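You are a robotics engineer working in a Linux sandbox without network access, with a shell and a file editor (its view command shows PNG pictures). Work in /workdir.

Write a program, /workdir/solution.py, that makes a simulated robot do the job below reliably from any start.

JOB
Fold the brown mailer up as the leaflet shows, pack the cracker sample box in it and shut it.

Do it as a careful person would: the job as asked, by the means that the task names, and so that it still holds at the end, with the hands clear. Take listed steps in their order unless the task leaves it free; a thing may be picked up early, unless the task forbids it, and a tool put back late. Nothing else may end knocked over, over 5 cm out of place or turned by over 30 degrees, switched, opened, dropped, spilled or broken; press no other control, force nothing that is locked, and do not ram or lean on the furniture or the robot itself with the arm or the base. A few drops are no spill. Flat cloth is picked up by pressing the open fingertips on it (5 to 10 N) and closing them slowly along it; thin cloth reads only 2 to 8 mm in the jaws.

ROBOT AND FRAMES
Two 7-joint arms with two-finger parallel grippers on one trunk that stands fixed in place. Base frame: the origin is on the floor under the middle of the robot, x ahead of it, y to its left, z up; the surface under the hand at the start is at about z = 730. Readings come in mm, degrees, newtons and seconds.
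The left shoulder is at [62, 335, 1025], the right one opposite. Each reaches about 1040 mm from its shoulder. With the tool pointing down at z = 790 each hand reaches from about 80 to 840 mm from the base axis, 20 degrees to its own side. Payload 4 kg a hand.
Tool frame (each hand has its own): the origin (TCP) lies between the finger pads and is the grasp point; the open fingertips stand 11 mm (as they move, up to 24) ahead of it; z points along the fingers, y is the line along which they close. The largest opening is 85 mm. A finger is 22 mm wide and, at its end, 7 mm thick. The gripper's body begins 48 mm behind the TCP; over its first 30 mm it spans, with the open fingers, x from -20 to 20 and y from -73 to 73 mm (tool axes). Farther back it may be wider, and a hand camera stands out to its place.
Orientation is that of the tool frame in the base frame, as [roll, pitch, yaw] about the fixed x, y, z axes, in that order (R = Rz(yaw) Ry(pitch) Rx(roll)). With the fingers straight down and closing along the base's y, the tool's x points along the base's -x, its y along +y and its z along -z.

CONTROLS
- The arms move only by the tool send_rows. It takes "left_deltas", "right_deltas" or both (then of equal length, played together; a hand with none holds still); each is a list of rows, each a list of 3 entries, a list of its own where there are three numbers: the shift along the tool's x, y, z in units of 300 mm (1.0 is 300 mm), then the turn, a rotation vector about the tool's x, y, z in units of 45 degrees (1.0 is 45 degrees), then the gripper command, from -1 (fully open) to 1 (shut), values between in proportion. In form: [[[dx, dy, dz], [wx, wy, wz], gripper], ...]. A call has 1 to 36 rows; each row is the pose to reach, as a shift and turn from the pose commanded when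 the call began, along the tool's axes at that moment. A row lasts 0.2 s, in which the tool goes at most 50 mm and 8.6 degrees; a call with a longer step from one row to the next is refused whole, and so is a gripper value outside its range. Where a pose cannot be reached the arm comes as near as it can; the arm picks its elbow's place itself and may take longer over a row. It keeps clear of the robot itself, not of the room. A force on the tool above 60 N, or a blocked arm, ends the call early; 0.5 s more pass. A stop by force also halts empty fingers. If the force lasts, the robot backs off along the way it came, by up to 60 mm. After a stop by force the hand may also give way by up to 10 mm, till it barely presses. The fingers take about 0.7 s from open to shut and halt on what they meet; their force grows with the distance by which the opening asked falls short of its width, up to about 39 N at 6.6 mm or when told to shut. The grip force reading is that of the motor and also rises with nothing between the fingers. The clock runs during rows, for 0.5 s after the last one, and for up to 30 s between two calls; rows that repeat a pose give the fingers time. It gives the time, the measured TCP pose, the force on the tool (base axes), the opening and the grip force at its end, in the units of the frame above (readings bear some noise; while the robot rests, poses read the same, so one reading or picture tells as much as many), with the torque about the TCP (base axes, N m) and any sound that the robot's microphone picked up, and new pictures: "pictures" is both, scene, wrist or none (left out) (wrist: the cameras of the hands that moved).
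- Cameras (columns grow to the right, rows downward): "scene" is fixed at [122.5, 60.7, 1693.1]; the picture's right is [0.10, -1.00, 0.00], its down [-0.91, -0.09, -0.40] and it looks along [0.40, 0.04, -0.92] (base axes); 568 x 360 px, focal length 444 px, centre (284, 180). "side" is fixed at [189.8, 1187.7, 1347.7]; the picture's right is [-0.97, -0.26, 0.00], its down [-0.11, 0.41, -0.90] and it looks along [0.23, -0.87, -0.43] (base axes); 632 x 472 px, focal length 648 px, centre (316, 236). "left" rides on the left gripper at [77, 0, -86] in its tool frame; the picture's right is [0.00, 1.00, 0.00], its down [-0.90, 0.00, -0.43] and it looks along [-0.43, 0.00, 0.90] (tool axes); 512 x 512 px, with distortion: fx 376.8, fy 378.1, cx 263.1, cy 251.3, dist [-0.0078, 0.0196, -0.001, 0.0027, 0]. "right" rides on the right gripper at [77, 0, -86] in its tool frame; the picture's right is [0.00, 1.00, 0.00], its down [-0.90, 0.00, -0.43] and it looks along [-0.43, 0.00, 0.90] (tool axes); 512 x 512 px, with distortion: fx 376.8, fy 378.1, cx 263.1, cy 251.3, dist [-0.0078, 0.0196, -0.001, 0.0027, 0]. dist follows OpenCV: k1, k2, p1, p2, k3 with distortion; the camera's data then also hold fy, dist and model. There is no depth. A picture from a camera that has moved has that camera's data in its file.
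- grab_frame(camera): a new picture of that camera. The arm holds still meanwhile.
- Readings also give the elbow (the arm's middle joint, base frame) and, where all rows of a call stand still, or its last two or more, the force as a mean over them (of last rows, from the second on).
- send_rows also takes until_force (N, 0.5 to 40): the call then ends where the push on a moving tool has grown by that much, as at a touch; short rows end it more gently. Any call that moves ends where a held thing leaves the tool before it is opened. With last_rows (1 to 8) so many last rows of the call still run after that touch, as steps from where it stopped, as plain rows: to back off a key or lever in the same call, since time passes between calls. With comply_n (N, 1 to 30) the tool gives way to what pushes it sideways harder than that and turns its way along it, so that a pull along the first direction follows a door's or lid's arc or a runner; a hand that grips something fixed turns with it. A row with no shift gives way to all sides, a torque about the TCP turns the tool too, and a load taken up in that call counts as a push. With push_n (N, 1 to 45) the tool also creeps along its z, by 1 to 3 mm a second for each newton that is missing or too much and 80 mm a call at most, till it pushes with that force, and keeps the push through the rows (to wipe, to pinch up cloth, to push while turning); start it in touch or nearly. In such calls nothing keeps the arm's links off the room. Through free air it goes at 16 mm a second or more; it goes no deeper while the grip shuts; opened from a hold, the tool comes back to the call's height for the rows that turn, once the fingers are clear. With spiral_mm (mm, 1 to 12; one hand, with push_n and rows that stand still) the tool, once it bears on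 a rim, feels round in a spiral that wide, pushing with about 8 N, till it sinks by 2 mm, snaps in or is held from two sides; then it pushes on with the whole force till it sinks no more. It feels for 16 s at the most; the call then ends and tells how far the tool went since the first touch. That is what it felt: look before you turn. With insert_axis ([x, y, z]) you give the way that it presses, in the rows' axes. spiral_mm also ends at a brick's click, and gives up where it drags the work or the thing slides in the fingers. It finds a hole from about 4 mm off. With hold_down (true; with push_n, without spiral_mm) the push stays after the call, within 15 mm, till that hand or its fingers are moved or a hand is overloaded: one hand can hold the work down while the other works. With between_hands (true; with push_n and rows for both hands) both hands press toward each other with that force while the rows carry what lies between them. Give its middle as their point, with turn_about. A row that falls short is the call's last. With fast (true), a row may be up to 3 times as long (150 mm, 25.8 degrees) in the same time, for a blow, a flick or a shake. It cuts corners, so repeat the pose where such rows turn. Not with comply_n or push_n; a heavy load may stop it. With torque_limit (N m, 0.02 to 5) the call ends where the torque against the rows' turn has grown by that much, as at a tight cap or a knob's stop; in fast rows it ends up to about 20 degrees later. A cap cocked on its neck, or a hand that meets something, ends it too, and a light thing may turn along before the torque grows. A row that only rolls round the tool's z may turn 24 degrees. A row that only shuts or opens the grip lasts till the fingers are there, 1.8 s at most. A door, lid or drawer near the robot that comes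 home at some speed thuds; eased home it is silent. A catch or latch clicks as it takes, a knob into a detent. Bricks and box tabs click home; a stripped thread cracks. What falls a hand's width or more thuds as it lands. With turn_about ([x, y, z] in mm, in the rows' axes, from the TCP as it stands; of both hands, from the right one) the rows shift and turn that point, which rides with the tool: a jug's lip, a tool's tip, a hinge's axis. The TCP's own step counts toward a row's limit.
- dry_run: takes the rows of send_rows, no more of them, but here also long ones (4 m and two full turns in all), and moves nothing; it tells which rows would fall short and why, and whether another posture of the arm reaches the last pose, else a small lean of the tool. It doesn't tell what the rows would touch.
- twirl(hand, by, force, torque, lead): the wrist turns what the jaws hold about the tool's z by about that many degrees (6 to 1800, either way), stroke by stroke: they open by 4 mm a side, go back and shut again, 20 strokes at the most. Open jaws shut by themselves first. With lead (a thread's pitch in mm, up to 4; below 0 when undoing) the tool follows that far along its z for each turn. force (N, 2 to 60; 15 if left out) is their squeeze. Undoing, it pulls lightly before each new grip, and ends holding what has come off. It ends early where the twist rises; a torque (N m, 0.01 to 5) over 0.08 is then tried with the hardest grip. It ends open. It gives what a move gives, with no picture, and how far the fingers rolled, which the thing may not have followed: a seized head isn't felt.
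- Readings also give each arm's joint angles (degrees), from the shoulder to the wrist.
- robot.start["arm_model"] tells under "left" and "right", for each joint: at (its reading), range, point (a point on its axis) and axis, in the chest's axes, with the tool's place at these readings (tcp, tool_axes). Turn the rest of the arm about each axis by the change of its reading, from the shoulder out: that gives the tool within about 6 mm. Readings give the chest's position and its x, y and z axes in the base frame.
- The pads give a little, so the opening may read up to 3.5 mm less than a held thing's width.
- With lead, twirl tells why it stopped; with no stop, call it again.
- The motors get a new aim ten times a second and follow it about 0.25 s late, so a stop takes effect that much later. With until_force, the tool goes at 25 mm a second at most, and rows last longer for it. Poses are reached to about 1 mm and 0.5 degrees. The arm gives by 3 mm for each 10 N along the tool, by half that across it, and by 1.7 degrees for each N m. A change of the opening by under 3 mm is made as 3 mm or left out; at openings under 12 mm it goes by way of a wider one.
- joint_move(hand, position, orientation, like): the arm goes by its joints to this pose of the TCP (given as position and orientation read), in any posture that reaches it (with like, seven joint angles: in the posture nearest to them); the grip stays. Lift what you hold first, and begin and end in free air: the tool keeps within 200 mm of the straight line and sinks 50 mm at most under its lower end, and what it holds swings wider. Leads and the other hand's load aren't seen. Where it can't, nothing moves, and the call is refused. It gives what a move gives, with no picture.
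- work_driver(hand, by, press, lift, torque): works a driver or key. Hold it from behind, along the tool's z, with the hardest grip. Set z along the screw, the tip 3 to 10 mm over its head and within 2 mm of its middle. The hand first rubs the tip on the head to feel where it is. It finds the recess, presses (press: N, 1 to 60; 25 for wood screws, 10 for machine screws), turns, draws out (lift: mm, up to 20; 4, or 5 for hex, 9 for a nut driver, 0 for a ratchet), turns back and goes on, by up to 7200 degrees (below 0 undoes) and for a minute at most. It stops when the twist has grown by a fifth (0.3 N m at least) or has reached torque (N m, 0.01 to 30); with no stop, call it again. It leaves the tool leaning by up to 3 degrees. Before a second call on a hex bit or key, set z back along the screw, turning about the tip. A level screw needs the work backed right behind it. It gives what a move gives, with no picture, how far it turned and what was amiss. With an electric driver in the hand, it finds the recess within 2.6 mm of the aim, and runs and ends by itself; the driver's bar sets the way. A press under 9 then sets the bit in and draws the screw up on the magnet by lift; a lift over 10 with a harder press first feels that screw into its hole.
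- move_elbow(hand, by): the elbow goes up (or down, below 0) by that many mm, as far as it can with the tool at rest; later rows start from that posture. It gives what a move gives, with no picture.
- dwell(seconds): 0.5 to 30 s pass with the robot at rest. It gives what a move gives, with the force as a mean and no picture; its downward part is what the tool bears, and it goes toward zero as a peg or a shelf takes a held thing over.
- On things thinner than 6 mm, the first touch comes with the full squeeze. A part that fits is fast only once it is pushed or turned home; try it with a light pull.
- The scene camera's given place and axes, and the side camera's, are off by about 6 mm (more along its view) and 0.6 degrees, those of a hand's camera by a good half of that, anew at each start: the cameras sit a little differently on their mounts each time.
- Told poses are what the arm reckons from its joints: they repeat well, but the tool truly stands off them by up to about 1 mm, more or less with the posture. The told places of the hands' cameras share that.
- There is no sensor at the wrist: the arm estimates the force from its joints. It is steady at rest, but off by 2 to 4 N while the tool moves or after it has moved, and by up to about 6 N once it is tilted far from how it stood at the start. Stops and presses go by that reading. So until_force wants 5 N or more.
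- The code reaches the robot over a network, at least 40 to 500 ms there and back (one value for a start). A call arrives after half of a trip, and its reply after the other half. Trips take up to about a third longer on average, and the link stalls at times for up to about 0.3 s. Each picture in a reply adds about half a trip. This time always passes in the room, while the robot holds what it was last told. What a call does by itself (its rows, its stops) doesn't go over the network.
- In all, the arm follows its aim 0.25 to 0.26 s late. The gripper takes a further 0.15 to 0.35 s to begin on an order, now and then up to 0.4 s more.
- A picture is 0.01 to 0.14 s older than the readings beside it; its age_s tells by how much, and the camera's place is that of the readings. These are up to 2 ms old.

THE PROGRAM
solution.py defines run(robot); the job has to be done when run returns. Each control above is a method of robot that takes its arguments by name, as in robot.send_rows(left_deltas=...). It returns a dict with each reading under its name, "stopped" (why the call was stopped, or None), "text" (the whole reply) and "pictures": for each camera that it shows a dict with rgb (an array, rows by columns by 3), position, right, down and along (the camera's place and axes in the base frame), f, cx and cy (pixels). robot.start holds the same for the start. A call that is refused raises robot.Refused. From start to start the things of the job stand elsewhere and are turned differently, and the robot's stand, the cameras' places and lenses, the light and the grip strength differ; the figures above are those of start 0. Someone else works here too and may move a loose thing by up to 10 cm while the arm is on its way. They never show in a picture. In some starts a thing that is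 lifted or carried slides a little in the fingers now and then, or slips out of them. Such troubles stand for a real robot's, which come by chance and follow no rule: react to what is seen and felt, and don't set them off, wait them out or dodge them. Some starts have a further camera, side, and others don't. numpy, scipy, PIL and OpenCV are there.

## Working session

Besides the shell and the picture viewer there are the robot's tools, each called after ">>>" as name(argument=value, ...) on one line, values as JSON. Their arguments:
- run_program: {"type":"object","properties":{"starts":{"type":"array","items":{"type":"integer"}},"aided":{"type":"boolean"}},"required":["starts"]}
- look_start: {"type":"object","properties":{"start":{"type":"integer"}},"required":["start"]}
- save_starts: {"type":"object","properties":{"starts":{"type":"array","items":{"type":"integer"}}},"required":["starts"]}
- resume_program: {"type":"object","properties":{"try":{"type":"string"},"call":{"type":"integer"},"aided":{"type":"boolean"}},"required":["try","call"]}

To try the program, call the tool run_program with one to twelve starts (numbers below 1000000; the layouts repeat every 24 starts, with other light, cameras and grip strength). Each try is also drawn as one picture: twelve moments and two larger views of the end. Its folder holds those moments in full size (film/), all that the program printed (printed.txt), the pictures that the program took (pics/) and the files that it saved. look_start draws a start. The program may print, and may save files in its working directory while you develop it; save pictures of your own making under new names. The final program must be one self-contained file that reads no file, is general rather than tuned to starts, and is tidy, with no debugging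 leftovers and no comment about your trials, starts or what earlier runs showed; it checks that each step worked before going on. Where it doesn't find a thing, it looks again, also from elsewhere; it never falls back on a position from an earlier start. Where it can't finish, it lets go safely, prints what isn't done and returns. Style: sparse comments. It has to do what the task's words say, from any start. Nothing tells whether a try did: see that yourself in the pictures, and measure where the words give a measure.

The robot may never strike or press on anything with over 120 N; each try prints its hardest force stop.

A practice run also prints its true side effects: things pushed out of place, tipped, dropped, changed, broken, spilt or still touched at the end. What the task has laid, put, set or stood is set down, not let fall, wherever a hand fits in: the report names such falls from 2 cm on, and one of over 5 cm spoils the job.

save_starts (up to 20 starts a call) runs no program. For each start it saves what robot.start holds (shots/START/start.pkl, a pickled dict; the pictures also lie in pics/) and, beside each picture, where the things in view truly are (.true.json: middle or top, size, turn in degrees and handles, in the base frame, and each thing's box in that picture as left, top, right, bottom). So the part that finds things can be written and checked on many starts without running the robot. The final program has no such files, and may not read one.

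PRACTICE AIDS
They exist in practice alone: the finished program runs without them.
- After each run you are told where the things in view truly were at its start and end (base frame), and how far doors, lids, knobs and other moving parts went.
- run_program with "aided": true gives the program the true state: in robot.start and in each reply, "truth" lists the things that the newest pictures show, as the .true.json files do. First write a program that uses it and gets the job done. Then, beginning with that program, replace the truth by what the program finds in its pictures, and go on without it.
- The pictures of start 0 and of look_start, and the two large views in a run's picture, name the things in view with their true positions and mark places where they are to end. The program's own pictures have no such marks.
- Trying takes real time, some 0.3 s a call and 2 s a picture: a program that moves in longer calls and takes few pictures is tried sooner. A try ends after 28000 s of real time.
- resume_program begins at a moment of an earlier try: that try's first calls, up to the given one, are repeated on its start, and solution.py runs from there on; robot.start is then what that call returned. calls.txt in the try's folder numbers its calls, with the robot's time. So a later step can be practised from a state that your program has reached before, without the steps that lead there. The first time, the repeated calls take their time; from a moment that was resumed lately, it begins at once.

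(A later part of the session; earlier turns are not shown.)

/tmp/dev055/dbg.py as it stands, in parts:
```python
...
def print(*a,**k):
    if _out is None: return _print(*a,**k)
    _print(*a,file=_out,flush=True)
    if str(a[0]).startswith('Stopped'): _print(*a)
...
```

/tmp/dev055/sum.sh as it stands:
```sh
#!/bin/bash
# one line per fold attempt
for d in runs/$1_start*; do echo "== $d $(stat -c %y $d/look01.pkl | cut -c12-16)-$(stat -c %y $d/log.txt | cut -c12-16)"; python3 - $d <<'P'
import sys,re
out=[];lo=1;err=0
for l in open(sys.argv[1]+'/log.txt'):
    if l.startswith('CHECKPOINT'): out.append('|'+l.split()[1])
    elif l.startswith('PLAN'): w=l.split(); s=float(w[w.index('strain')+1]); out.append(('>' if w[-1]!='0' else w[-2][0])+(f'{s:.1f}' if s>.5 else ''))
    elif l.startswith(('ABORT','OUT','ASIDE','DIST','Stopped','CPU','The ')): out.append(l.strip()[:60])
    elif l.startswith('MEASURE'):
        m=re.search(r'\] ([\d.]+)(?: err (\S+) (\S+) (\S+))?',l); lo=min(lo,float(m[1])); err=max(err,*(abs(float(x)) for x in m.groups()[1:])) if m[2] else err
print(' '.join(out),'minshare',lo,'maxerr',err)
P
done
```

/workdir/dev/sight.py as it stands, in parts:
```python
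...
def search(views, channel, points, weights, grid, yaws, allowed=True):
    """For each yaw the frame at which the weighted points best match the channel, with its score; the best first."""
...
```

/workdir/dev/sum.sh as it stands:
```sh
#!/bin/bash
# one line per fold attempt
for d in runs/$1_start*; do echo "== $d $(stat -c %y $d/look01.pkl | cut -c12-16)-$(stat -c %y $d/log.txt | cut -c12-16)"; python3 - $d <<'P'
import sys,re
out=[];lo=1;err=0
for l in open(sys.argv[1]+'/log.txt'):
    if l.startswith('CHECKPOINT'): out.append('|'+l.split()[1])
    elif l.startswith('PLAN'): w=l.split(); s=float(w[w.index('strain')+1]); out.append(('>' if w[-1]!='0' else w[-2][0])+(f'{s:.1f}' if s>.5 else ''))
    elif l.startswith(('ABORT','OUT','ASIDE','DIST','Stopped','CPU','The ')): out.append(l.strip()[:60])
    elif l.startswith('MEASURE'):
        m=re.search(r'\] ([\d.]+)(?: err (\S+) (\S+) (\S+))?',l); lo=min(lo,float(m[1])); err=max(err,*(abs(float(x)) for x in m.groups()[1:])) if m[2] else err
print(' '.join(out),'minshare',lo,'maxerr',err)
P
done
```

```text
truly, parts that move: brown mailer right lid wing turns from 90 (shut) to 0 (open) degrees: 0 at the start, 0 to 162 on the way, 93.2 at the end; brown mailer right back ear turns from 90 (shut) to 0 (open) degrees: 0 at the start, -52.3 to 145.3 on the way, 89.6 at the end; brown mailer lid turns from 90 (shut) to 0 (open) degrees: -0 at the start, -63.4 to 90.8 on the way, 90.8 at the end; brown mailer tuck flap turns from 90 (shut) to 0 (open) degrees: -0 at the start, -8.2 to 142.3 on the way, 88.7 at the end; brown mailer front wall turns from 90 (shut) to 0 (open) degrees: 0 at the start, 0 to 154.8 on the way, 89 at the end; brown mailer back wall turns from 90 (shut) to 0 (open) degrees: -0 at the start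, -0 to 153.2 on the way, 91.4 at the end; brown mailer right front ear turns from 90 (shut) to 0 (open) degrees: -0 at the start, -58.5 to 149.7 on the way, 89.5 at the end; brown mailer right wall top turns from 90 (shut) to 0 (open) degrees: 0 at the start, 0 to 87 on the way, 85.1 at the end

start 1103: the program ran to its end; ended at 989 s after 472 calls; force stops 0; side effects: none; picture: runs/061_start1103/film.png
truly, at the start (base frame, mm): brown mailer middle [574.0, 232.0, 731.0], turned -123.0 degrees; cracker sample box middle [613.0, -67.0, 744.0], turned -31.0 degrees; brown mailer inside top [578.0, 230.0, 733.0], turned -123.0 degrees; brown mailer left front ear middle [569.0, 382.0, 731.0], turned to -0.0 degrees (shut 90.0, open 0.0); brown mailer left wall top middle [659.0, 362.0, 731.0], turned to 0.0 degrees (shut 90.0, open 0.0); brown mailer left inner wall middle [675.0, 386.0, 731.0], turned to 0.0 degrees (shut 90.0, open 0.0); brown mailer left outer wall middle [643.0, 337.0, 731.0], turned to 0.0 degrees (shut 90.0, open 0.0); brown mailer right inner wall middle [473.0, 78.0, 731.0], turned to 0.0 degrees (shut 90.0, open 0.0); brown mailer front wall middle [501.0, 280.0, 731.0], turned to 0.0 degrees (shut 90.0, open 0.0); brown mailer right wall top middle [489.0, 103.0, 731.0], turned to 0.0 degrees (shut 90.0, open 0.0); brown mailer right back ear middle [580.0, 83.0, 731.0], turned to 0.0 degrees (shut 90.0, open 0.0); brown mailer right outer wall middle [506.0, 128.0, 731.0], turned to 0.0 degrees (shut 90.0, open 0.0); brown mailer left back ear middle [714.0, 287.0, 731.0], turned to 0.0 degrees (shut 90.0, open 0.0); brown mailer right lid wing middle [663.0, 47.0, 731.0], turned to 0.0 degrees (shut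 90.0, open 0.0); brown mailer right front ear middle [435.0, 178.0, 731.0], turned to -0.0 degrees (shut 90.0, open 0.0); brown mailer back wall middle [648.0, 184.0, 731.0], turned to -0.0 degrees (shut 90.0, open 0.0)
truly, at the end (base frame, mm): brown mailer middle [489.0, 60.0, 731.0], turned 129.0 degrees; cracker sample box middle [502.0, 48.0, 747.0], turned 130.0 degrees; brown mailer inside top [486.0, 58.0, 733.0], turned 129.0 degrees; brown mailer right wall top middle [429.0, 134.0, 785.0], turned to 79.4 degrees (shut 90.0, open 0.0); brown mailer right front ear middle [456.0, 156.0, 757.0], turned to 89.5 degrees (shut 90.0, open 0.0); brown mailer right lid wing middle [437.0, 127.0, 763.0], turned to 95.9 degrees (shut 90.0, open 0.0); brown mailer right inner wall middle [432.0, 132.0, 760.0], turned to 99.7 degrees (shut 90.0, open 0.0); brown mailer right outer wall middle [427.0, 137.0, 758.0], turned to 89.6 degrees (shut 90.0, open 0.0); brown mailer left wall top middle [549.0, -14.0, 785.0], turned to 78.9 degrees (shut 90.0, open 0.0); brown mailer lid middle [489.0, 60.0, 782.0], turned to 90.8 degrees (shut 90.0, open 0.0); brown mailer right back ear middle [403.0, 113.0, 756.0], turned to 89.6 degrees (shut 90.0, open 0.0); brown mailer left back ear middle [523.0, -35.0, 756.0], turned to 89.6 degrees (shut 90.0, open 0.0); brown mailer front wall middle [537.0, 99.0, 758.0], turned to 89.0 degrees (shut 90.0, open 0.0); brown mailer left lid wing middle [544.0, -5.0, 763.0], turned to 95.0 degrees (shut 90.0, open 0.0); brown mailer tuck flap middle [535.0, 98.0, 757.0], turned to 88.8 degrees (shut 90.0, open 0.0); brown mailer left inner wall middle [547.0, -11.0, 760.0], turned to 100.2 degrees (shut 90.0, open 0.0)
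truly, parts that move: brown mailer left front ear turns from 90 (shut) to 0 (open) degrees: -0 at the start, -50.2 to 147 on the way, 89.5 at the end; brown mailer left wall top turns from 90 (shut) to 0 (open) degrees: 0 at the start, 0 to 80.6 on the way, 78.9 at the end; brown mailer left inner wall turns from 90 (shut) to 0 (open) degrees: 0 at the start, 0 to 140.2 on the way, 100.2 at the end; brown mailer left outer wall turns from 90 (shut) to 0 (open) degrees: 0 at the start, 0 to 90.6 on the way, 89.6 at the end; brown mailer right inner wall turns from 90 (shut) to 0 (open) degrees: 0 at the start, 0 to 127.4 on the way, 99.7 at the end; brown mailer front wall turns from 90 (shut) to 0 (open) degrees: 0 at the start, 0 to 152.3 on the way, 89 at the end; brown mailer right wall top turns from 90 (shut) to 0 (open) degrees: 0 at the start, 0 to 81 on the way, 79.4 at the end; brown mailer right back ear turns from 90 (shut) to 0 (open) degrees: 0 at the start, -35.8 to 142.3 on the way, 89.6 at the end

start 1120: the program ran to its end; ended at 884 s after 428 calls; force stops 0; side effects: none; picture: runs/061_start1120/film.png
truly, at the start (base frame, mm): brown mailer middle [543.0, 148.0, 731.0], turned -44.0 degrees; cracker sample box middle [643.0, -156.0, 744.0], turned -42.0 degrees; brown mailer inside top [546.0, 150.0, 733.0], turned -44.0 degrees; brown mailer left back ear middle [516.0, 295.0, 731.0], turned to 0.0 degrees (shut 90.0, open 0.0); brown mailer left lid wing middle [590.0, 348.0, 731.0], turned to 0.0 degrees (shut 90.0, open 0.0); brown mailer back wall middle [605.0, 211.0, 731.0], turned to -0.0 degrees (shut 90.0, open 0.0); brown mailer left outer wall middle [454.0, 235.0, 731.0], turned to 0.0 degrees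 (shut 90.0, open 0.0); brown mailer lid middle [665.0, 272.0, 731.0], turned to -0.0 degrees (shut 90.0, open 0.0); brown mailer left wall top middle [432.0, 256.0, 731.0], turned to 0.0 degrees (shut 90.0, open 0.0); brown mailer left inner wall middle [411.0, 276.0, 731.0], turned to 0.0 degrees (shut 90.0, open 0.0); brown mailer tuck flap middle [723.0, 332.0, 731.0], turned to -0.0 degrees (shut 90.0, open 0.0); brown mailer left front ear middle [395.0, 171.0, 731.0], turned to -0.0 degrees (shut 90.0, open 0.0); brown mailer right lid wing middle [742.0, 199.0, 731.0], turned to 0.0 degrees (shut 90.0, open 0.0); brown mailer front wall middle [482.0, 85.0, 731.0], turned to 0.0 degrees (shut 90.0, open 0.0); brown mailer right back ear middle [691.0, 124.0, 731.0], turned to 0.0 degrees (shut 90.0, open 0.0); brown mailer right outer wall middle [632.0, 60.0, 731.0], turned to 0.0 degrees (shut 90.0, open 0.0)
truly, at the end (base frame, mm): brown mailer middle [520.0, 152.0, 731.0], turned 140.0 degrees; cracker sample box middle [531.0, 143.0, 747.0], turned 143.0 degrees; brown mailer inside top [518.0, 149.0, 733.0], turned 140.0 degrees; brown mailer right wall top middle [447.0, 213.0, 785.0], turned to 81.8 degrees (shut 90.0, open 0.0); brown mailer right front ear middle [469.0, 240.0, 757.0], turned to 89.5 degrees (shut 90.0, open 0.0); brown mailer right lid wing middle [455.0, 208.0, 763.0], turned to 92.0 degrees (shut 90.0, open 0.0); brown mailer right inner wall middle [450.0, 211.0, 759.0], turned to 97.3 degrees (shut 90.0, open 0.0); brown mailer right outer wall middle [445.0, 215.0, 758.0], turned to 89.5 degrees (shut 90.0, open 0.0); brown mailer lid middle [520.0, 152.0, 782.0], turned to 90.8 degrees (shut 90.0, open 0.0); brown mailer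 right back ear middle [426.0, 187.0, 756.0], turned to 89.6 degrees (shut 90.0, open 0.0); brown mailer front wall middle [560.0, 200.0, 758.0], turned to 89.1 degrees (shut 90.0, open 0.0); brown mailer left wall top middle [593.0, 91.0, 785.0], turned to 77.6 degrees (shut 90.0, open 0.0); brown mailer tuck flap middle [558.0, 197.0, 757.0], turned to 88.7 degrees (shut 90.0, open 0.0); brown mailer left back ear middle [572.0, 65.0, 756.0], turned to 89.6 degrees (shut 90.0, open 0.0); brown mailer back wall middle [481.0, 105.0, 758.0], turned to 91.4 degrees (shut 90.0, open 0.0); brown mailer left lid wing middle [587.0, 98.0, 763.0], turned to 91.8 degrees (shut 90.0, open 0.0)
truly, parts that move: brown mailer left back ear turns from 90 (shut) to 0 (open) degrees: 0 at the start, -56.5 to 144.2 on the way, 89.6 at the end; brown mailer left lid wing turns from 90 (shut) to 0 (open) degrees: 0 at the start, 0 to 159.1 on the way, 91.8 at the end; brown mailer back wall turns from 90 (shut) to 0 (open) degrees: -0 at the start, -0 to 154.3 on the way, 91.4 at the end; brown mailer left outer wall turns from 90 (shut) to 0 (open) degrees: 0 at the start, 0 to 90.6 on the way, 89.6 at the end; brown mailer lid turns from 90 (shut) to 0 (open) degrees: -0 at the start, -63.9 to 90.8 on the way, 90.8 at the end; brown mailer left wall top turns from 90 (shut) to 0 (open) degrees: 0 at the start, 0 to 80.5 on the way, 77.6 at the end; brown mailer left inner wall turns from 90 (shut) to 0 (open) degrees: 0 at the start, 0 to 140.7 on the way, 101.4 at the end; brown mailer tuck flap turns from 90 (shut) to 0 (open) degrees: -0 at the start, -8.4 to 142 on the way, 88.7 at the end

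start 1149: the program ran to its end; ended at 989 s after 493 calls; force stops 0; side effects: none; picture: runs/061_start1149/film.png
truly, at the start (base frame, mm): brown mailer middle [619.0, 154.0, 731.0], turned -115.0 degrees; cracker sample box middle [584.0, -157.0, 744.0], turned 109.0 degrees; brown mailer inside top [623.0, 152.0, 733.0], turned -115.0 degrees; brown mailer right inner wall middle [542.0, -13.0, 731.0], turned to 0.0 degrees (shut 90.0, open 0.0); brown mailer right wall top middle [555.0, 13.0, 731.0], turned to 0.0 degrees (shut 90.0, open 0.0); brown mailer right outer wall middle [567.0, 41.0, 731.0], turned to 0.0 degrees (shut 90.0, open 0.0); brown mailer right back ear middle [647.0, 7.0, 731.0], turned to 0.0 degrees (shut 90.0, open 0.0); brown mailer right front ear middle [490.0, 79.0, 731.0], turned to -0.0 degrees (shut 90.0, open 0.0); brown mailer left front ear middle [592.0, 301.0, 731.0], turned to -0.0 degrees (shut 90.0, open 0.0); brown mailer front wall middle [540.0, 191.0, 731.0], turned to 0.0 degrees (shut 90.0, open 0.0); brown mailer right lid wing middle [735.0, -16.0, 731.0], turned to 0.0 degrees (shut 90.0, open 0.0); brown mailer left outer wall middle [672.0, 268.0, 731.0], turned to 0.0 degrees (shut 90.0, open 0.0); brown mailer back wall middle [699.0, 117.0, 731.0], turned to -0.0 degrees (shut 90.0, open 0.0); brown mailer left wall top middle [684.0, 295.0, 731.0], turned to 0.0 degrees (shut 90.0, open 0.0); mailer leaflet middle [869.0, -247.0, 863.0], turned -129.0 degrees; brown mailer left inner wall middle [696.0, 321.0, 731.0], turned to 0.0 degrees (shut 90.0, open 0.0)
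truly, at the end (base frame, mm): brown mailer middle [491.0, -60.0, 731.0], turned 50.0 degrees; cracker sample box middle [501.0, -49.0, 747.0], turned -129.0 degrees; brown mailer inside top [488.0, -58.0, 733.0], turned 50.0 degrees; brown mailer left wall top middle [430.0, -133.0, 785.0], turned to 78.7 degrees (shut 90.0, open 0.0); brown mailer left front ear middle [457.0, -156.0, 757.0], turned to 89.5 degrees (shut 90.0, open 0.0); brown mailer left lid wing middle [437.0, -126.0, 763.0], turned to 95.4 degrees (shut 90.0, open 0.0); brown mailer left inner wall middle [432.0, -131.0, 760.0], turned to 100.4 degrees (shut 90.0, open 0.0); brown mailer left outer wall middle [428.0, -136.0, 758.0], turned to 89.6 degrees (shut 90.0, open 0.0); brown mailer right wall top middle [552.0, 13.0, 785.0], turned to 83.4 degrees (shut 90.0, open 0.0); brown mailer lid middle [491.0, -60.0, 782.0], turned to 90.8 degrees (shut 90.0, open 0.0); brown mailer left back ear middle [404.0, -112.0, 756.0], turned to 89.6 degrees (shut 90.0, open 0.0); brown mailer right back ear middle [526.0, 34.0, 756.0], turned to 89.6 degrees (shut 90.0, open 0.0); brown mailer front wall middle [538.0, -100.0, 758.0], turned to 89.0 degrees (shut 90.0, open 0.0); brown mailer tuck flap middle [536.0, -98.0, 757.0], turned to 88.8 degrees (shut 90.0, open 0.0); brown mailer right lid wing middle [546.0, 5.0, 763.0], turned to 94.5 degrees (shut 90.0, open 0.0); brown mailer back wall middle [444.0, -21.0, 758.0], turned to 91.4 degrees (shut 90.0, open 0.0)
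truly, parts that move: brown mailer right inner wall turns from 90 (shut) to 0 (open) degrees: 0 at the start, 0 to 133.9 on the way, 95.7 at the end; brown mailer right wall top turns from 90 (shut) to 0 (open) degrees: 0 at the start, 0 to 85.1 on the way, 83.4 at the end; brown mailer right outer wall turns from 90 (shut) to 0 (open) degrees: 0 at the start, 0 to 90.5 on the way, 89.5 at the end; brown mailer right back ear turns from 90 (shut) to 0 (open) degrees: 0 at the start, -38.2 to 142.8 on the way, 89.6 at the end; brown mailer right front ear turns from 90 (shut) to 0 (open) degrees: -0 at the start, -46 to 150.8 on the way, 89.5 at the end; brown mailer left front ear turns from 90 (shut) to 0 (open) degrees: -0 at the start, -46 to 153.6 on the way, 89.5 at the end; brown mailer front wall turns from 90 (shut) to 0 (open) degrees: 0 at the start, 0 to 151.2 on the way, 89 at the end; brown mailer right lid wing turns from 90 (shut) to 0 (open) degrees: 0 at the start, -0.1 to 163.9 on the way, 94.5 at the end

start 1156: the program ran to its end; ended at 967 s after 447 calls; force stops 0; side effects: none; picture: runs/061_start1156/film.png
truly, at the start (base frame, mm): brown mailer middle [621.0, 185.0, 731.0], turned 103.0 degrees; cracker sample box middle [360.0, -91.0, 744.0], turned -33.0 degrees; brown mailer inside top [618.0, 184.0, 733.0], turned 103.0 degrees; brown mailer left lid wing middle [474.0, 42.0, 731.0], turned to 0.0 degrees (shut 90.0, open 0.0); brown mailer left back ear middle [564.0, 47.0, 731.0], turned to 0.0 degrees (shut 90.0, open 0.0); brown mailer right back ear middle [509.0, 284.0, 731.0], turned to 0.0 degrees (shut 90.0, open 0.0); brown mailer right lid wing middle [426.0, 249.0, 731.0], turned to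 0.0 degrees (shut 90.0, open 0.0); brown mailer tuck flap middle [371.0, 127.0, 731.0], turned to -0.0 degrees (shut 90.0, open 0.0); brown mailer lid middle [451.0, 146.0, 731.0], turned to -0.0 degrees (shut 90.0, open 0.0); brown mailer left inner wall middle [663.0, 6.0, 731.0], turned to 0.0 degrees (shut 90.0, open 0.0); brown mailer left wall top middle [656.0, 34.0, 731.0], turned to 0.0 degrees (shut 90.0, open 0.0); brown mailer back wall middle [536.0, 165.0, 731.0], turned to -0.0 degrees (shut 90.0, open 0.0); brown mailer right outer wall middle [593.0, 307.0, 731.0], turned to 0.0 degrees (shut 90.0, open 0.0); brown mailer left outer wall middle [650.0, 63.0, 731.0], turned to 0.0 degrees (shut 90.0, open 0.0); brown mailer right wall top middle [587.0, 336.0, 731.0], turned to 0.0 degrees (shut 90.0, open 0.0); brown mailer right inner wall middle [580.0, 364.0, 731.0], turned to 0.0 degrees (shut 90.0, open 0.0)
truly, at the end (base frame, mm): brown mailer middle [492.0, 64.0, 731.0], turned 129.0 degrees; cracker sample box middle [505.0, 52.0, 747.0], turned 130.0 degrees; brown mailer inside top [489.0, 61.0, 733.0], turned 129.0 degrees; brown mailer right wall top middle [432.0, 138.0, 785.0], turned to 81.8 degrees (shut 90.0, open 0.0); brown mailer right front ear middle [459.0, 160.0, 757.0], turned to 89.5 degrees (shut 90.0, open 0.0); brown mailer right lid wing middle [439.0, 131.0, 763.0], turned to 93.2 degrees (shut 90.0, open 0.0); brown mailer right outer wall middle [430.0, 140.0, 758.0], turned to 89.5 degrees (shut 90.0, open 0.0); brown mailer right inner wall middle [435.0, 135.0, 759.0], turned to 97.4 degrees (shut 90.0, open 0.0); brown mailer left wall top middle [552.0, -10.0, 785.0], turned to 78.9 degrees (shut 90.0, open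 0.0); brown mailer lid middle [492.0, 64.0, 782.0], turned to 90.8 degrees (shut 90.0, open 0.0); brown mailer right back ear middle [406.0, 117.0, 756.0], turned to 89.6 degrees (shut 90.0, open 0.0); brown mailer left back ear middle [526.0, -31.0, 756.0], turned to 89.6 degrees (shut 90.0, open 0.0); brown mailer front wall middle [540.0, 103.0, 758.0], turned to 89.1 degrees (shut 90.0, open 0.0); brown mailer tuck flap middle [538.0, 101.0, 757.0], turned to 88.7 degrees (shut 90.0, open 0.0); brown mailer left lid wing middle [547.0, -2.0, 763.0], turned to 95.2 degrees (shut 90.0, open 0.0); brown mailer left inner wall middle [550.0, -7.0, 760.0], turned to 100.2 degrees (shut 90.0, open 0.0)
truly, parts that move: brown mailer left lid wing turns from 90 (shut) to 0 (open) degrees: 0 at the start, 0 to 164.2 on the way, 95.2 at the end; brown mailer left back ear turns from 90 (shut) to 0 (open) degrees: 0 at the start, -69 to 145.1 on the way, 89.6 at the end; brown mailer right back ear turns from 90 (shut) to 0 (open) degrees: 0 at the start, -69 to 127.7 on the way, 89.6 at the end; brown mailer right lid wing turns from 90 (shut) to 0 (open) degrees: 0 at the start, -0.7 to 161.6 on the way, 93.2 at the end; brown mailer tuck flap turns from 90 (shut) to 0 (open) degrees: -0 at the start, -8.9 to 143.4 on the way, 88.7 at the end; brown mailer lid turns from 90 (shut) to 0 (open) degrees: -0 at the start, -69.6 to 90.8 on the way, 90.8 at the end; brown mailer left inner wall turns from 90 (shut) to 0 (open) degrees: 0 at the start, 0 to 139.1 on the way, 100.2 at the end; brown mailer left wall top turns from 90 (shut) to 0 (open) degrees: 0 at the start, 0 to 80.8 on the way, 78.9 at the end

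start 1183: the program ran to its end; ended at 857 s after 447 calls; force stops 0; side effects: none; picture: runs/061_start1183/film.png
truly, at the start (base frame, mm): brown mailer middle [592.0, 5.0, 731.0], turned -68.0 degrees; cracker sample box middle [527.0, -300.0, 744.0], turned 114.0 degrees; brown mailer inside top [595.0, 7.0, 733.0], turned -68.0 degrees; brown mailer left wall top middle [532.0, 148.0, 731.0], turned to 0.0 degrees (shut 90.0, open 0.0); brown mailer left inner wall middle [521.0, 176.0, 731.0], turned to 0.0 degrees (shut 90.0, open 0.0); brown mailer left outer wall middle [544.0, 121.0, 731.0], turned to 0.0 degrees (shut 90.0, open 0.0); brown mailer left front ear middle [465.0, 85.0, 731.0], turned to -0.0 degrees (shut 90.0, open 0.0); brown mailer left back ear middle [625.0, 151.0, 731.0], turned to 0.0 degrees (shut 90.0, open 0.0); mailer leaflet middle [746.0, -389.0, 863.0], turned -150.0 degrees; brown mailer front wall middle [510.0, -28.0, 731.0], turned to 0.0 degrees (shut 90.0, open 0.0); brown mailer back wall middle [673.0, 39.0, 731.0], turned to -0.0 degrees (shut 90.0, open 0.0); brown mailer left lid wing middle [714.0, 171.0, 731.0], turned to 0.0 degrees (shut 90.0, open 0.0); brown mailer right front ear middle [558.0, -141.0, 731.0], turned to -0.0 degrees (shut 90.0, open 0.0); brown mailer lid middle [753.0, 72.0, 731.0], turned to -0.0 degrees (shut 90.0, open 0.0); brown mailer right inner wall middle [662.0, -165.0, 731.0], turned to 0.0 degrees (shut 90.0, open 0.0); brown mailer right wall top middle [651.0, -138.0, 731.0], turned to 0.0 degrees (shut 90.0, open 0.0)
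truly, at the end (base frame, mm): brown mailer middle [492.0, -61.0, 731.0], turned 51.0 degrees; cracker sample box middle [503.0, -51.0, 747.0], turned -130.0 degrees; brown mailer inside top [489.0, -59.0, 733.0], turned 51.0 degrees; brown mailer left wall top middle [432.0, -135.0, 785.0], turned to 78.6 degrees (shut 90.0, open 0.0); brown mailer left front ear middle [459.0, -157.0, 757.0], turned to 89.5 degrees (shut 90.0, open 0.0); brown mailer left lid wing middle [438.0, -128.0, 763.0], turned to 92.4 degrees (shut 90.0, open 0.0); brown mailer left inner wall middle [434.0, -132.0, 760.0], turned to 100.5 degrees (shut 90.0, open 0.0); brown mailer left outer wall middle [430.0, -137.0, 758.0], turned to 89.6 degrees (shut 90.0, open 0.0); brown mailer right wall top middle [552.0, 13.0, 785.0], turned to 85.1 degrees (shut 90.0, open 0.0); brown mailer lid middle [492.0, -61.0, 782.0], turned to 90.8 degrees (shut 90.0, open 0.0); brown mailer left back ear middle [406.0, -113.0, 756.0], turned to 89.6 degrees (shut 90.0, open 0.0); brown mailer right back ear middle [526.0, 34.0, 756.0], turned to 89.5 degrees (shut 90.0, open 0.0); brown mailer front wall middle [540.0, -100.0, 758.0], turned to 89.0 degrees (shut 90.0, open 0.0); brown mailer tuck flap middle [538.0, -98.0, 757.0], turned to 88.7 degrees (shut 90.0, open 0.0); brown mailer right lid wing middle [547.0, 4.0, 763.0], turned to 95.1 degrees (shut 90.0, open 0.0); brown mailer right outer wall middle [555.0, 15.0, 758.0], turned to 89.5 degrees (shut 90.0, open 0.0)
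truly, parts that move: brown mailer left wall top turns from 90 (shut) to 0 (open) degrees: 0 at the start, 0 to 80.2 on the way, 78.6 at the end; brown mailer left inner wall turns from 90 (shut) to 0 (open) degrees: 0 at the start, 0 to 139.9 on the way, 100.5 at the end; brown mailer left outer wall turns from 90 (shut) to 0 (open) degrees: 0 at the start, 0 to 90.6 on the way, 89.6 at the end; brown mailer left front ear turns from 90 (shut) to 0 (open) degrees: -0 at the start, -48.7 to 151.3 on the way, 89.5 at the end; brown mailer left back ear turns from 90 (shut) to 0 (open) degrees: 0 at the start, -43.1 to 143.2 on the way, 89.6 at the end; brown mailer front wall turns from 90 (shut) to 0 (open) degrees: 0 at the start, 0 to 151.7 on the way, 89 at the end; brown mailer back wall turns from 90 (shut) to 0 (open) degrees: -0 at the start, -0 to 150.6 on the way, 91.4 at the end; brown mailer left lid wing turns from 90 (shut) to 0 (open) degrees: 0 at the start, 0 to 160.4 on the way, 92.4 at the end

start 1212: the program ran to its end; ended at 1098 s after 519 calls; force stops 0; side effects: none; picture: runs/061_start1212/film.png
truly, at the start (base frame, mm): brown mailer middle [626.0, 218.0, 731.0], turned -154.0 degrees; cracker sample box middle [539.0, -47.0, 744.0], turned -171.0 degrees; brown mailer inside top [628.0, 214.0, 733.0], turned -154.0 degrees; brown mailer right back ear middle [555.0, 86.0, 731.0], turned to 0.0 degrees (shut 90.0, open 0.0); brown mailer right lid wing middle [609.0, 12.0, 731.0], turned to 0.0 degrees (shut 90.0, open 0.0); brown mailer right inner wall middle [461.0, 136.0, 731.0], turned to 0.0 degrees (shut 90.0, open 0.0); brown mailer front wall middle [587.0, 296.0, 731.0], turned to 0.0 degrees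 (shut 90.0, open 0.0); brown mailer right front ear middle [478.0, 241.0, 731.0], turned to -0.0 degrees (shut 90.0, open 0.0); brown mailer right wall top middle [487.0, 149.0, 731.0], turned to 0.0 degrees (shut 90.0, open 0.0); brown mailer right outer wall middle [514.0, 162.0, 731.0], turned to 0.0 degrees (shut 90.0, open 0.0); brown mailer left front ear middle [697.0, 350.0, 731.0], turned to -0.0 degrees (shut 90.0, open 0.0); brown mailer lid middle [704.0, 62.0, 731.0], turned to -0.0 degrees (shut 90.0, open 0.0); brown mailer back wall middle [665.0, 139.0, 731.0], turned to -0.0 degrees (shut 90.0, open 0.0); brown mailer tuck flap middle [741.0, -13.0, 731.0], turned to -0.0 degrees (shut 90.0, open 0.0); brown mailer left outer wall middle [738.0, 273.0, 731.0], turned to 0.0 degrees (shut 90.0, open 0.0); brown mailer left wall top middle [765.0, 287.0, 731.0], turned to 0.0 degrees (shut 90.0, open 0.0)
truly, at the end (base frame, mm): brown mailer middle [492.0, -60.0, 731.0], turned 50.0 degrees; cracker sample box middle [484.0, -70.0, 747.0], turned 49.0 degrees; brown mailer inside top [489.0, -57.0, 733.0], turned 50.0 degrees; brown mailer left wall top middle [430.0, -132.0, 785.0], turned to 79.5 degrees (shut 90.0, open 0.0); brown mailer left front ear middle [457.0, -155.0, 757.0], turned to 89.5 degrees (shut 90.0, open 0.0); brown mailer left lid wing middle [437.0, -126.0, 763.0], turned to 94.3 degrees (shut 90.0, open 0.0); brown mailer left inner wall middle [433.0, -130.0, 760.0], turned to 99.6 degrees (shut 90.0, open 0.0); brown mailer left outer wall middle [428.0, -135.0, 758.0], turned to 89.6 degrees (shut 90.0, open 0.0); brown mailer right wall top middle [554.0, 13.0, 785.0], turned to 80.9 degrees (shut 90.0, open 0.0);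 brown mailer lid middle [492.0, -60.0, 782.0], turned to 90.8 degrees (shut 90.0, open 0.0); brown mailer left back ear middle [405.0, -111.0, 756.0], turned to 89.6 degrees (shut 90.0, open 0.0); brown mailer right back ear middle [528.0, 35.0, 756.0], turned to 89.6 degrees (shut 90.0, open 0.0); brown mailer front wall middle [539.0, -100.0, 758.0], turned to 89.0 degrees (shut 90.0, open 0.0); brown mailer tuck flap middle [537.0, -98.0, 757.0], turned to 88.7 degrees (shut 90.0, open 0.0); brown mailer right lid wing middle [548.0, 5.0, 763.0], turned to 95.1 degrees (shut 90.0, open 0.0); brown mailer back wall middle [446.0, -20.0, 758.0], turned to 91.4 degrees (shut 90.0, open 0.0)
truly, parts that move: brown mailer right back ear turns from 90 (shut) to 0 (open) degrees: 0 at the start, -41.9 to 143.3 on the way, 89.6 at the end; brown mailer right lid wing turns from 90 (shut) to 0 (open) degrees: 0 at the start, 0 to 164.7 on the way, 95.1 at the end; brown mailer right inner wall turns from 90 (shut) to 0 (open) degrees: 0 at the start, 0 to 130.7 on the way, 98.3 at the end; brown mailer front wall turns from 90 (shut) to 0 (open) degrees: 0 at the start, 0 to 152.5 on the way, 89 at the end; brown mailer right front ear turns from 90 (shut) to 0 (open) degrees: -0 at the start, -50.8 to 150 on the way, 89.5 at the end; brown mailer right wall top turns from 90 (shut) to 0 (open) degrees: 0 at the start, 0 to 82.6 on the way, 80.9 at the end; brown mailer right outer wall turns from 90 (shut) to 0 (open) degrees: 0 at the start, 0 to 90.5 on the way, 89.5 at the end; brown mailer left front ear turns from 90 (shut) to 0 (open) degrees: -0 at the start, -50.8 to 149.2 on the way, 89.5 at the end

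start 1243: the program ran to its end; ended at 1065 s after 539 calls; force stops 0; side effects: none; picture: runs/061_start1243/film.png
truly, at the start (base frame, mm): brown mailer middle [582.0, 226.0, 731.0], turned -148.0 degrees; cracker sample box middle [448.0, -77.0, 744.0], turned -21.0 degrees; brown mailer inside top [585.0, 223.0, 733.0], turned -148.0 degrees; brown mailer right back ear middle [525.0, 87.0, 731.0], turned to 0.0 degrees (shut 90.0, open 0.0); brown mailer right lid wing middle [587.0, 20.0, 731.0], turned to 0.0 degrees (shut 90.0, open 0.0); brown mailer right inner wall middle [427.0, 128.0, 731.0], turned to 0.0 degrees (shut 90.0, open 0.0); brown mailer right wall top middle [451.0, 143.0, 731.0], turned to 0.0 degrees (shut 90.0, open 0.0); brown mailer right outer wall middle [477.0, 159.0, 731.0], turned to 0.0 degrees (shut 90.0, open 0.0); brown mailer right front ear middle [433.0, 234.0, 731.0], turned to -0.0 degrees (shut 90.0, open 0.0); brown mailer front wall middle [536.0, 300.0, 731.0], turned to 0.0 degrees (shut 90.0, open 0.0); brown mailer lid middle [675.0, 78.0, 731.0], turned to -0.0 degrees (shut 90.0, open 0.0); brown mailer back wall middle [629.0, 151.0, 731.0], turned to -0.0 degrees (shut 90.0, open 0.0); brown mailer tuck flap middle [720.0, 8.0, 731.0], turned to -0.0 degrees (shut 90.0, open 0.0); brown mailer left front ear middle [639.0, 364.0, 731.0], turned to -0.0 degrees (shut 90.0, open 0.0); brown mailer left outer wall middle [688.0, 293.0, 731.0], turned to 0.0 degrees (shut 90.0, open 0.0); brown mailer left wall top middle [713.0, 308.0, 731.0], turned to 0.0 degrees (shut 90.0, open 0.0)
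truly, at the end (base frame, mm): brown mailer middle [488.0, 62.0, 731.0], turned 129.0 degrees; cracker sample box middle [501.0, 52.0, 747.0], turned 129.0 degrees; brown mailer inside top [485.0, 59.0, 733.0], turned 129.0 degrees; brown mailer right wall top middle [428.0, 136.0, 785.0], turned to 82.4 degrees (shut 90.0, open 0.0); brown mailer right front ear middle [455.0, 158.0, 757.0], turned to 89.5 degrees (shut 90.0, open 0.0); brown mailer right lid wing middle [435.0, 129.0, 763.0], turned to 92.5 degrees (shut 90.0, open 0.0); brown mailer right outer wall middle [426.0, 138.0, 758.0], turned to 89.5 degrees (shut 90.0, open 0.0); brown mailer right inner wall middle [431.0, 133.0, 759.0], turned to 96.8 degrees (shut 90.0, open 0.0); brown mailer left wall top middle [548.0, -12.0, 785.0], turned to 78.5 degrees (shut 90.0, open 0.0); brown mailer lid middle [488.0, 62.0, 782.0], turned to 90.8 degrees (shut 90.0, open 0.0); brown mailer right back ear middle [402.0, 115.0, 756.0], turned to 89.6 degrees (shut 90.0, open 0.0); brown mailer left back ear middle [522.0, -33.0, 756.0], turned to 89.6 degrees (shut 90.0, open 0.0); brown mailer front wall middle [536.0, 101.0, 758.0], turned to 89.0 degrees (shut 90.0, open 0.0); brown mailer tuck flap middle [534.0, 99.0, 757.0], turned to 88.8 degrees (shut 90.0, open 0.0); brown mailer left lid wing middle [543.0, -4.0, 763.0], turned to 92.2 degrees (shut 90.0, open 0.0); brown mailer left inner wall middle [546.0, -9.0, 760.0], turned to 100.6 degrees (shut 90.0, open 0.0)
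truly, parts that move: brown mailer right back ear turns from 90 (shut) to 0 (open) degrees: 0 at the start, -46.5 to 141.5 on the way, 89.6 at the end; brown mailer right lid wing turns from 90 (shut) to 0 (open) degrees: 0 at the start, -0.1 to 160.5 on the way, 92.5 at the end; brown mailer right inner wall turns from 90 (shut) to 0 (open) degrees: 0 at the start, 0 to 129.6 on the way, 96.8 at the end; brown mailer right wall top turns from 90 (shut) to 0 (open) degrees: 0 at the start, 0 to 84.2 on the way, 82.4 at the end; brown mailer right outer wall turns from 90 (shut) to 0 (open) degrees: 0 at the start, 0 to 90.5 on the way, 89.5 at the end; brown mailer right front ear turns from 90 (shut) to 0 (open) degrees: -0 at the start, -49.4 to 155.5 on the way, 89.5 at the end; brown mailer front wall turns from 90 (shut) to 0 (open) degrees: 0 at the start, 0 to 152.1 on the way, 89 at the end; brown mailer lid turns from 90 (shut) to 0 (open) degrees: -0 at the start, -60.6 to 90.8 on the way, 90.8 at the end
```

```bash
cd /workdir; dev/sum.sh 061; for d in runs/061_*; do grep -h "^  crackers" $d/log.txt | awk -v d=$d 'BEGIN{printf "%s ", d}{gsub(/[\[\]]/," "); if (NR>1 && ((($2-x)^2+($3-y)^2)>1200)) printf "(%d,%d)->(%d,%d) ",x,y,$2,$3; x=$2;y=$3}'; echo; done
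python3 - <<'E'
import glob,re,numpy as np
for d in sorted(glob.glob('runs/061_*')):
    st=0;mx={}
    for l in open(d+'/log.txt'):
        if l.startswith('CHECKPOINT'): st=int(l.split()[1])
        m=re.search(r' F (-?\d+) (-?\d+) (-?\d+)',l)
        if m: mx[st]=max(mx.get(st,0),int(np.linalg.norm([int(x) for x in m.groups()])))
    print(d,list(mx.values()))
E
```

```text
== runs/061_start1002 05:09-05:25
|0 l |1 > l |2 l |3 > r |4 l |5 r |6 l |7 l |8 > r |9 > l |10 l |11 > l The cracker box is packed and the mailer is shut. CPU 48.48914966 374 MB minshare 0.79 maxerr 1.6
== runs/061_start1079 05:08-05:29
|0 > > r |1 l |2 > l |3 > r |4 l |5 >1.0 ASIDE 0.3059154252348771 [410.  90.  53.] > r |6 l |7 l |8 > r |9 > l |10 l |11 > r The cracker box is packed and the mailer is shut. CPU 53.733380726 289 MB minshare 0.85 maxerr 2.9
== runs/061_start1103 05:09-05:29
|0 > l |1 > l |2 l |3 > l |4 > r |5 > r0.5 |6 > l |7 > r |8 r |9 l |10 r |11 > r The cracker box is packed and the mailer is shut. CPU 45.639352204 270 MB minshare 0.84 maxerr 2.7
== runs/061_start1120 05:08-05:25
|0 r |1 l |2 > l |3 > r |4 l |5 > r |6 l |7 > r ABORT at 1 air False r |8 r |9 l |10 r |11 > r The cracker box is packed and the mailer is shut. CPU 37.593679459 312 MB minshare 0.82 maxerr 1.2
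== runs/061_start1149 05:08-05:28
|0 > l l |1 > l |2 l |3 > r |4 l |5 >0.6 ASIDE 0.24225765075762143 [ 510. -210.  141.] > r |6 l |7 > r |8 r |9 > l |10 l |11 > l The cracker box is packed and the mailer is shut. CPU 52.037605213 269 MB minshare 0.79 maxerr 1.8
== runs/061_start1156 05:09-05:28
|0 > r |1 > l |2 l |3 > r |4 l |5 > r |6 l |7 l |8 > r |9 > l |10 l |11 > r The cracker box is packed and the mailer is shut. CPU 48.017570245 268 MB minshare 0.74 maxerr 1.3
== runs/061_start1183 05:08-05:26
|0 r |1 > l |2 > l |3 > r |4 l |5 r |6 > l |7 r |8 > r |9 > l |10 l |11 > l The cracker box is packed and the mailer is shut. CPU 40.298333009 269 MB minshare 0.82 maxerr 1.6
== runs/061_start1212 05:08-05:30
|0 > l |1 > l |2 > l |3 > r |4 > l |5 >0.7 ASIDE inf False >2.4 ASIDE 0.41982704622158806 [ 450.   70. -128.] > r |6 l |7 r |8 > r |9 > l |10 l |11 > l The cracker box is packed and the mailer is shut. CPU 56.294492153 268 MB minshare 0.87 maxerr 1.4
== runs/061_start1243 05:08-05:28
|0 > > >0.6 ASIDE 0.12932159569523782 [370. -30. -49.] r r |1 l |2 > l |3 > r |4 l |5 > r |6 > l |7 l |8 > r |9 > l |10 l |11 > r The cracker box is packed and the mailer is shut. CPU 50.604246005 269 MB minshare 0.77 maxerr 2.5
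== runs/061_start952 05:08-05:26
|0 r |1 l |2 > l |3 > r |4 l |5 >0.5 r |6 l |7 > r |8 r |9 l |10 r |11 > r The cracker box is packed and the mailer is shut. CPU 36.002380115 324 MB minshare 0.79 maxerr 3.9
runs/061_start1002 (404,-131)->(693,11) (693,11)->(604,187) 
runs/061_start1079 (634,-102)->(411,95) (412,86)->(579,58) 
runs/061_start1103 (625,-73)->(644,-110) (646,-111)->(680,-122) (682,-124)->(457,62) 
runs/061_start1120 (653,-165)->(704,-178) (704,-178)->(604,-181) (604,-181)->(461,59) 
runs/061_start1149 (581,-145)->(511,-185) (510,-208)->(575,34) 
runs/061_start1156 (371,-101)->(598,83) 
runs/061_start1183 (521,-285)->(605,-61) 
runs/061_start1212 (526,-46)->(450,72) (451,69)->(608,-36) 
runs/061_start1243 (461,-85)->(369,-28) (371,-31)->(604,29) 
runs/061_start952 (652,-163)->(474,52) 
runs/061_start1002 [37, 29, 30, 24, 24, 36, 34, 3, 5, 8, 8, 23]
runs/061_start1079 [38, 29, 30, 26, 23, 42, 34, 5, 6, 5, 6, 21]
runs/061_start1103 [33, 32, 34, 26, 25, 35, 35, 6, 4, 7, 3, 20]
runs/061_start1120 [34, 28, 27, 22, 22, 32, 33, 3, 4, 4, 4, 21]
runs/061_start1149 [34, 28, 28, 20, 22, 30, 25, 3, 5, 4, 3, 19]
runs/061_start1156 [37, 28, 28, 27, 22, 39, 31, 3, 3, 5, 2, 21]
runs/061_start1183 [31, 27, 29, 21, 18, 36, 32, 3, 6, 4, 5, 21]
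runs/061_start1212 [28, 28, 29, 24, 22, 31, 31, 2, 4, 4, 5, 20]
runs/061_start1243 [37, 30, 30, 20, 23, 39, 36, 4, 5, 5, 5, 19]
runs/061_start952 [36, 25, 27, 29, 22, 32, 32, 4, 4, 3, 3, 17]
```

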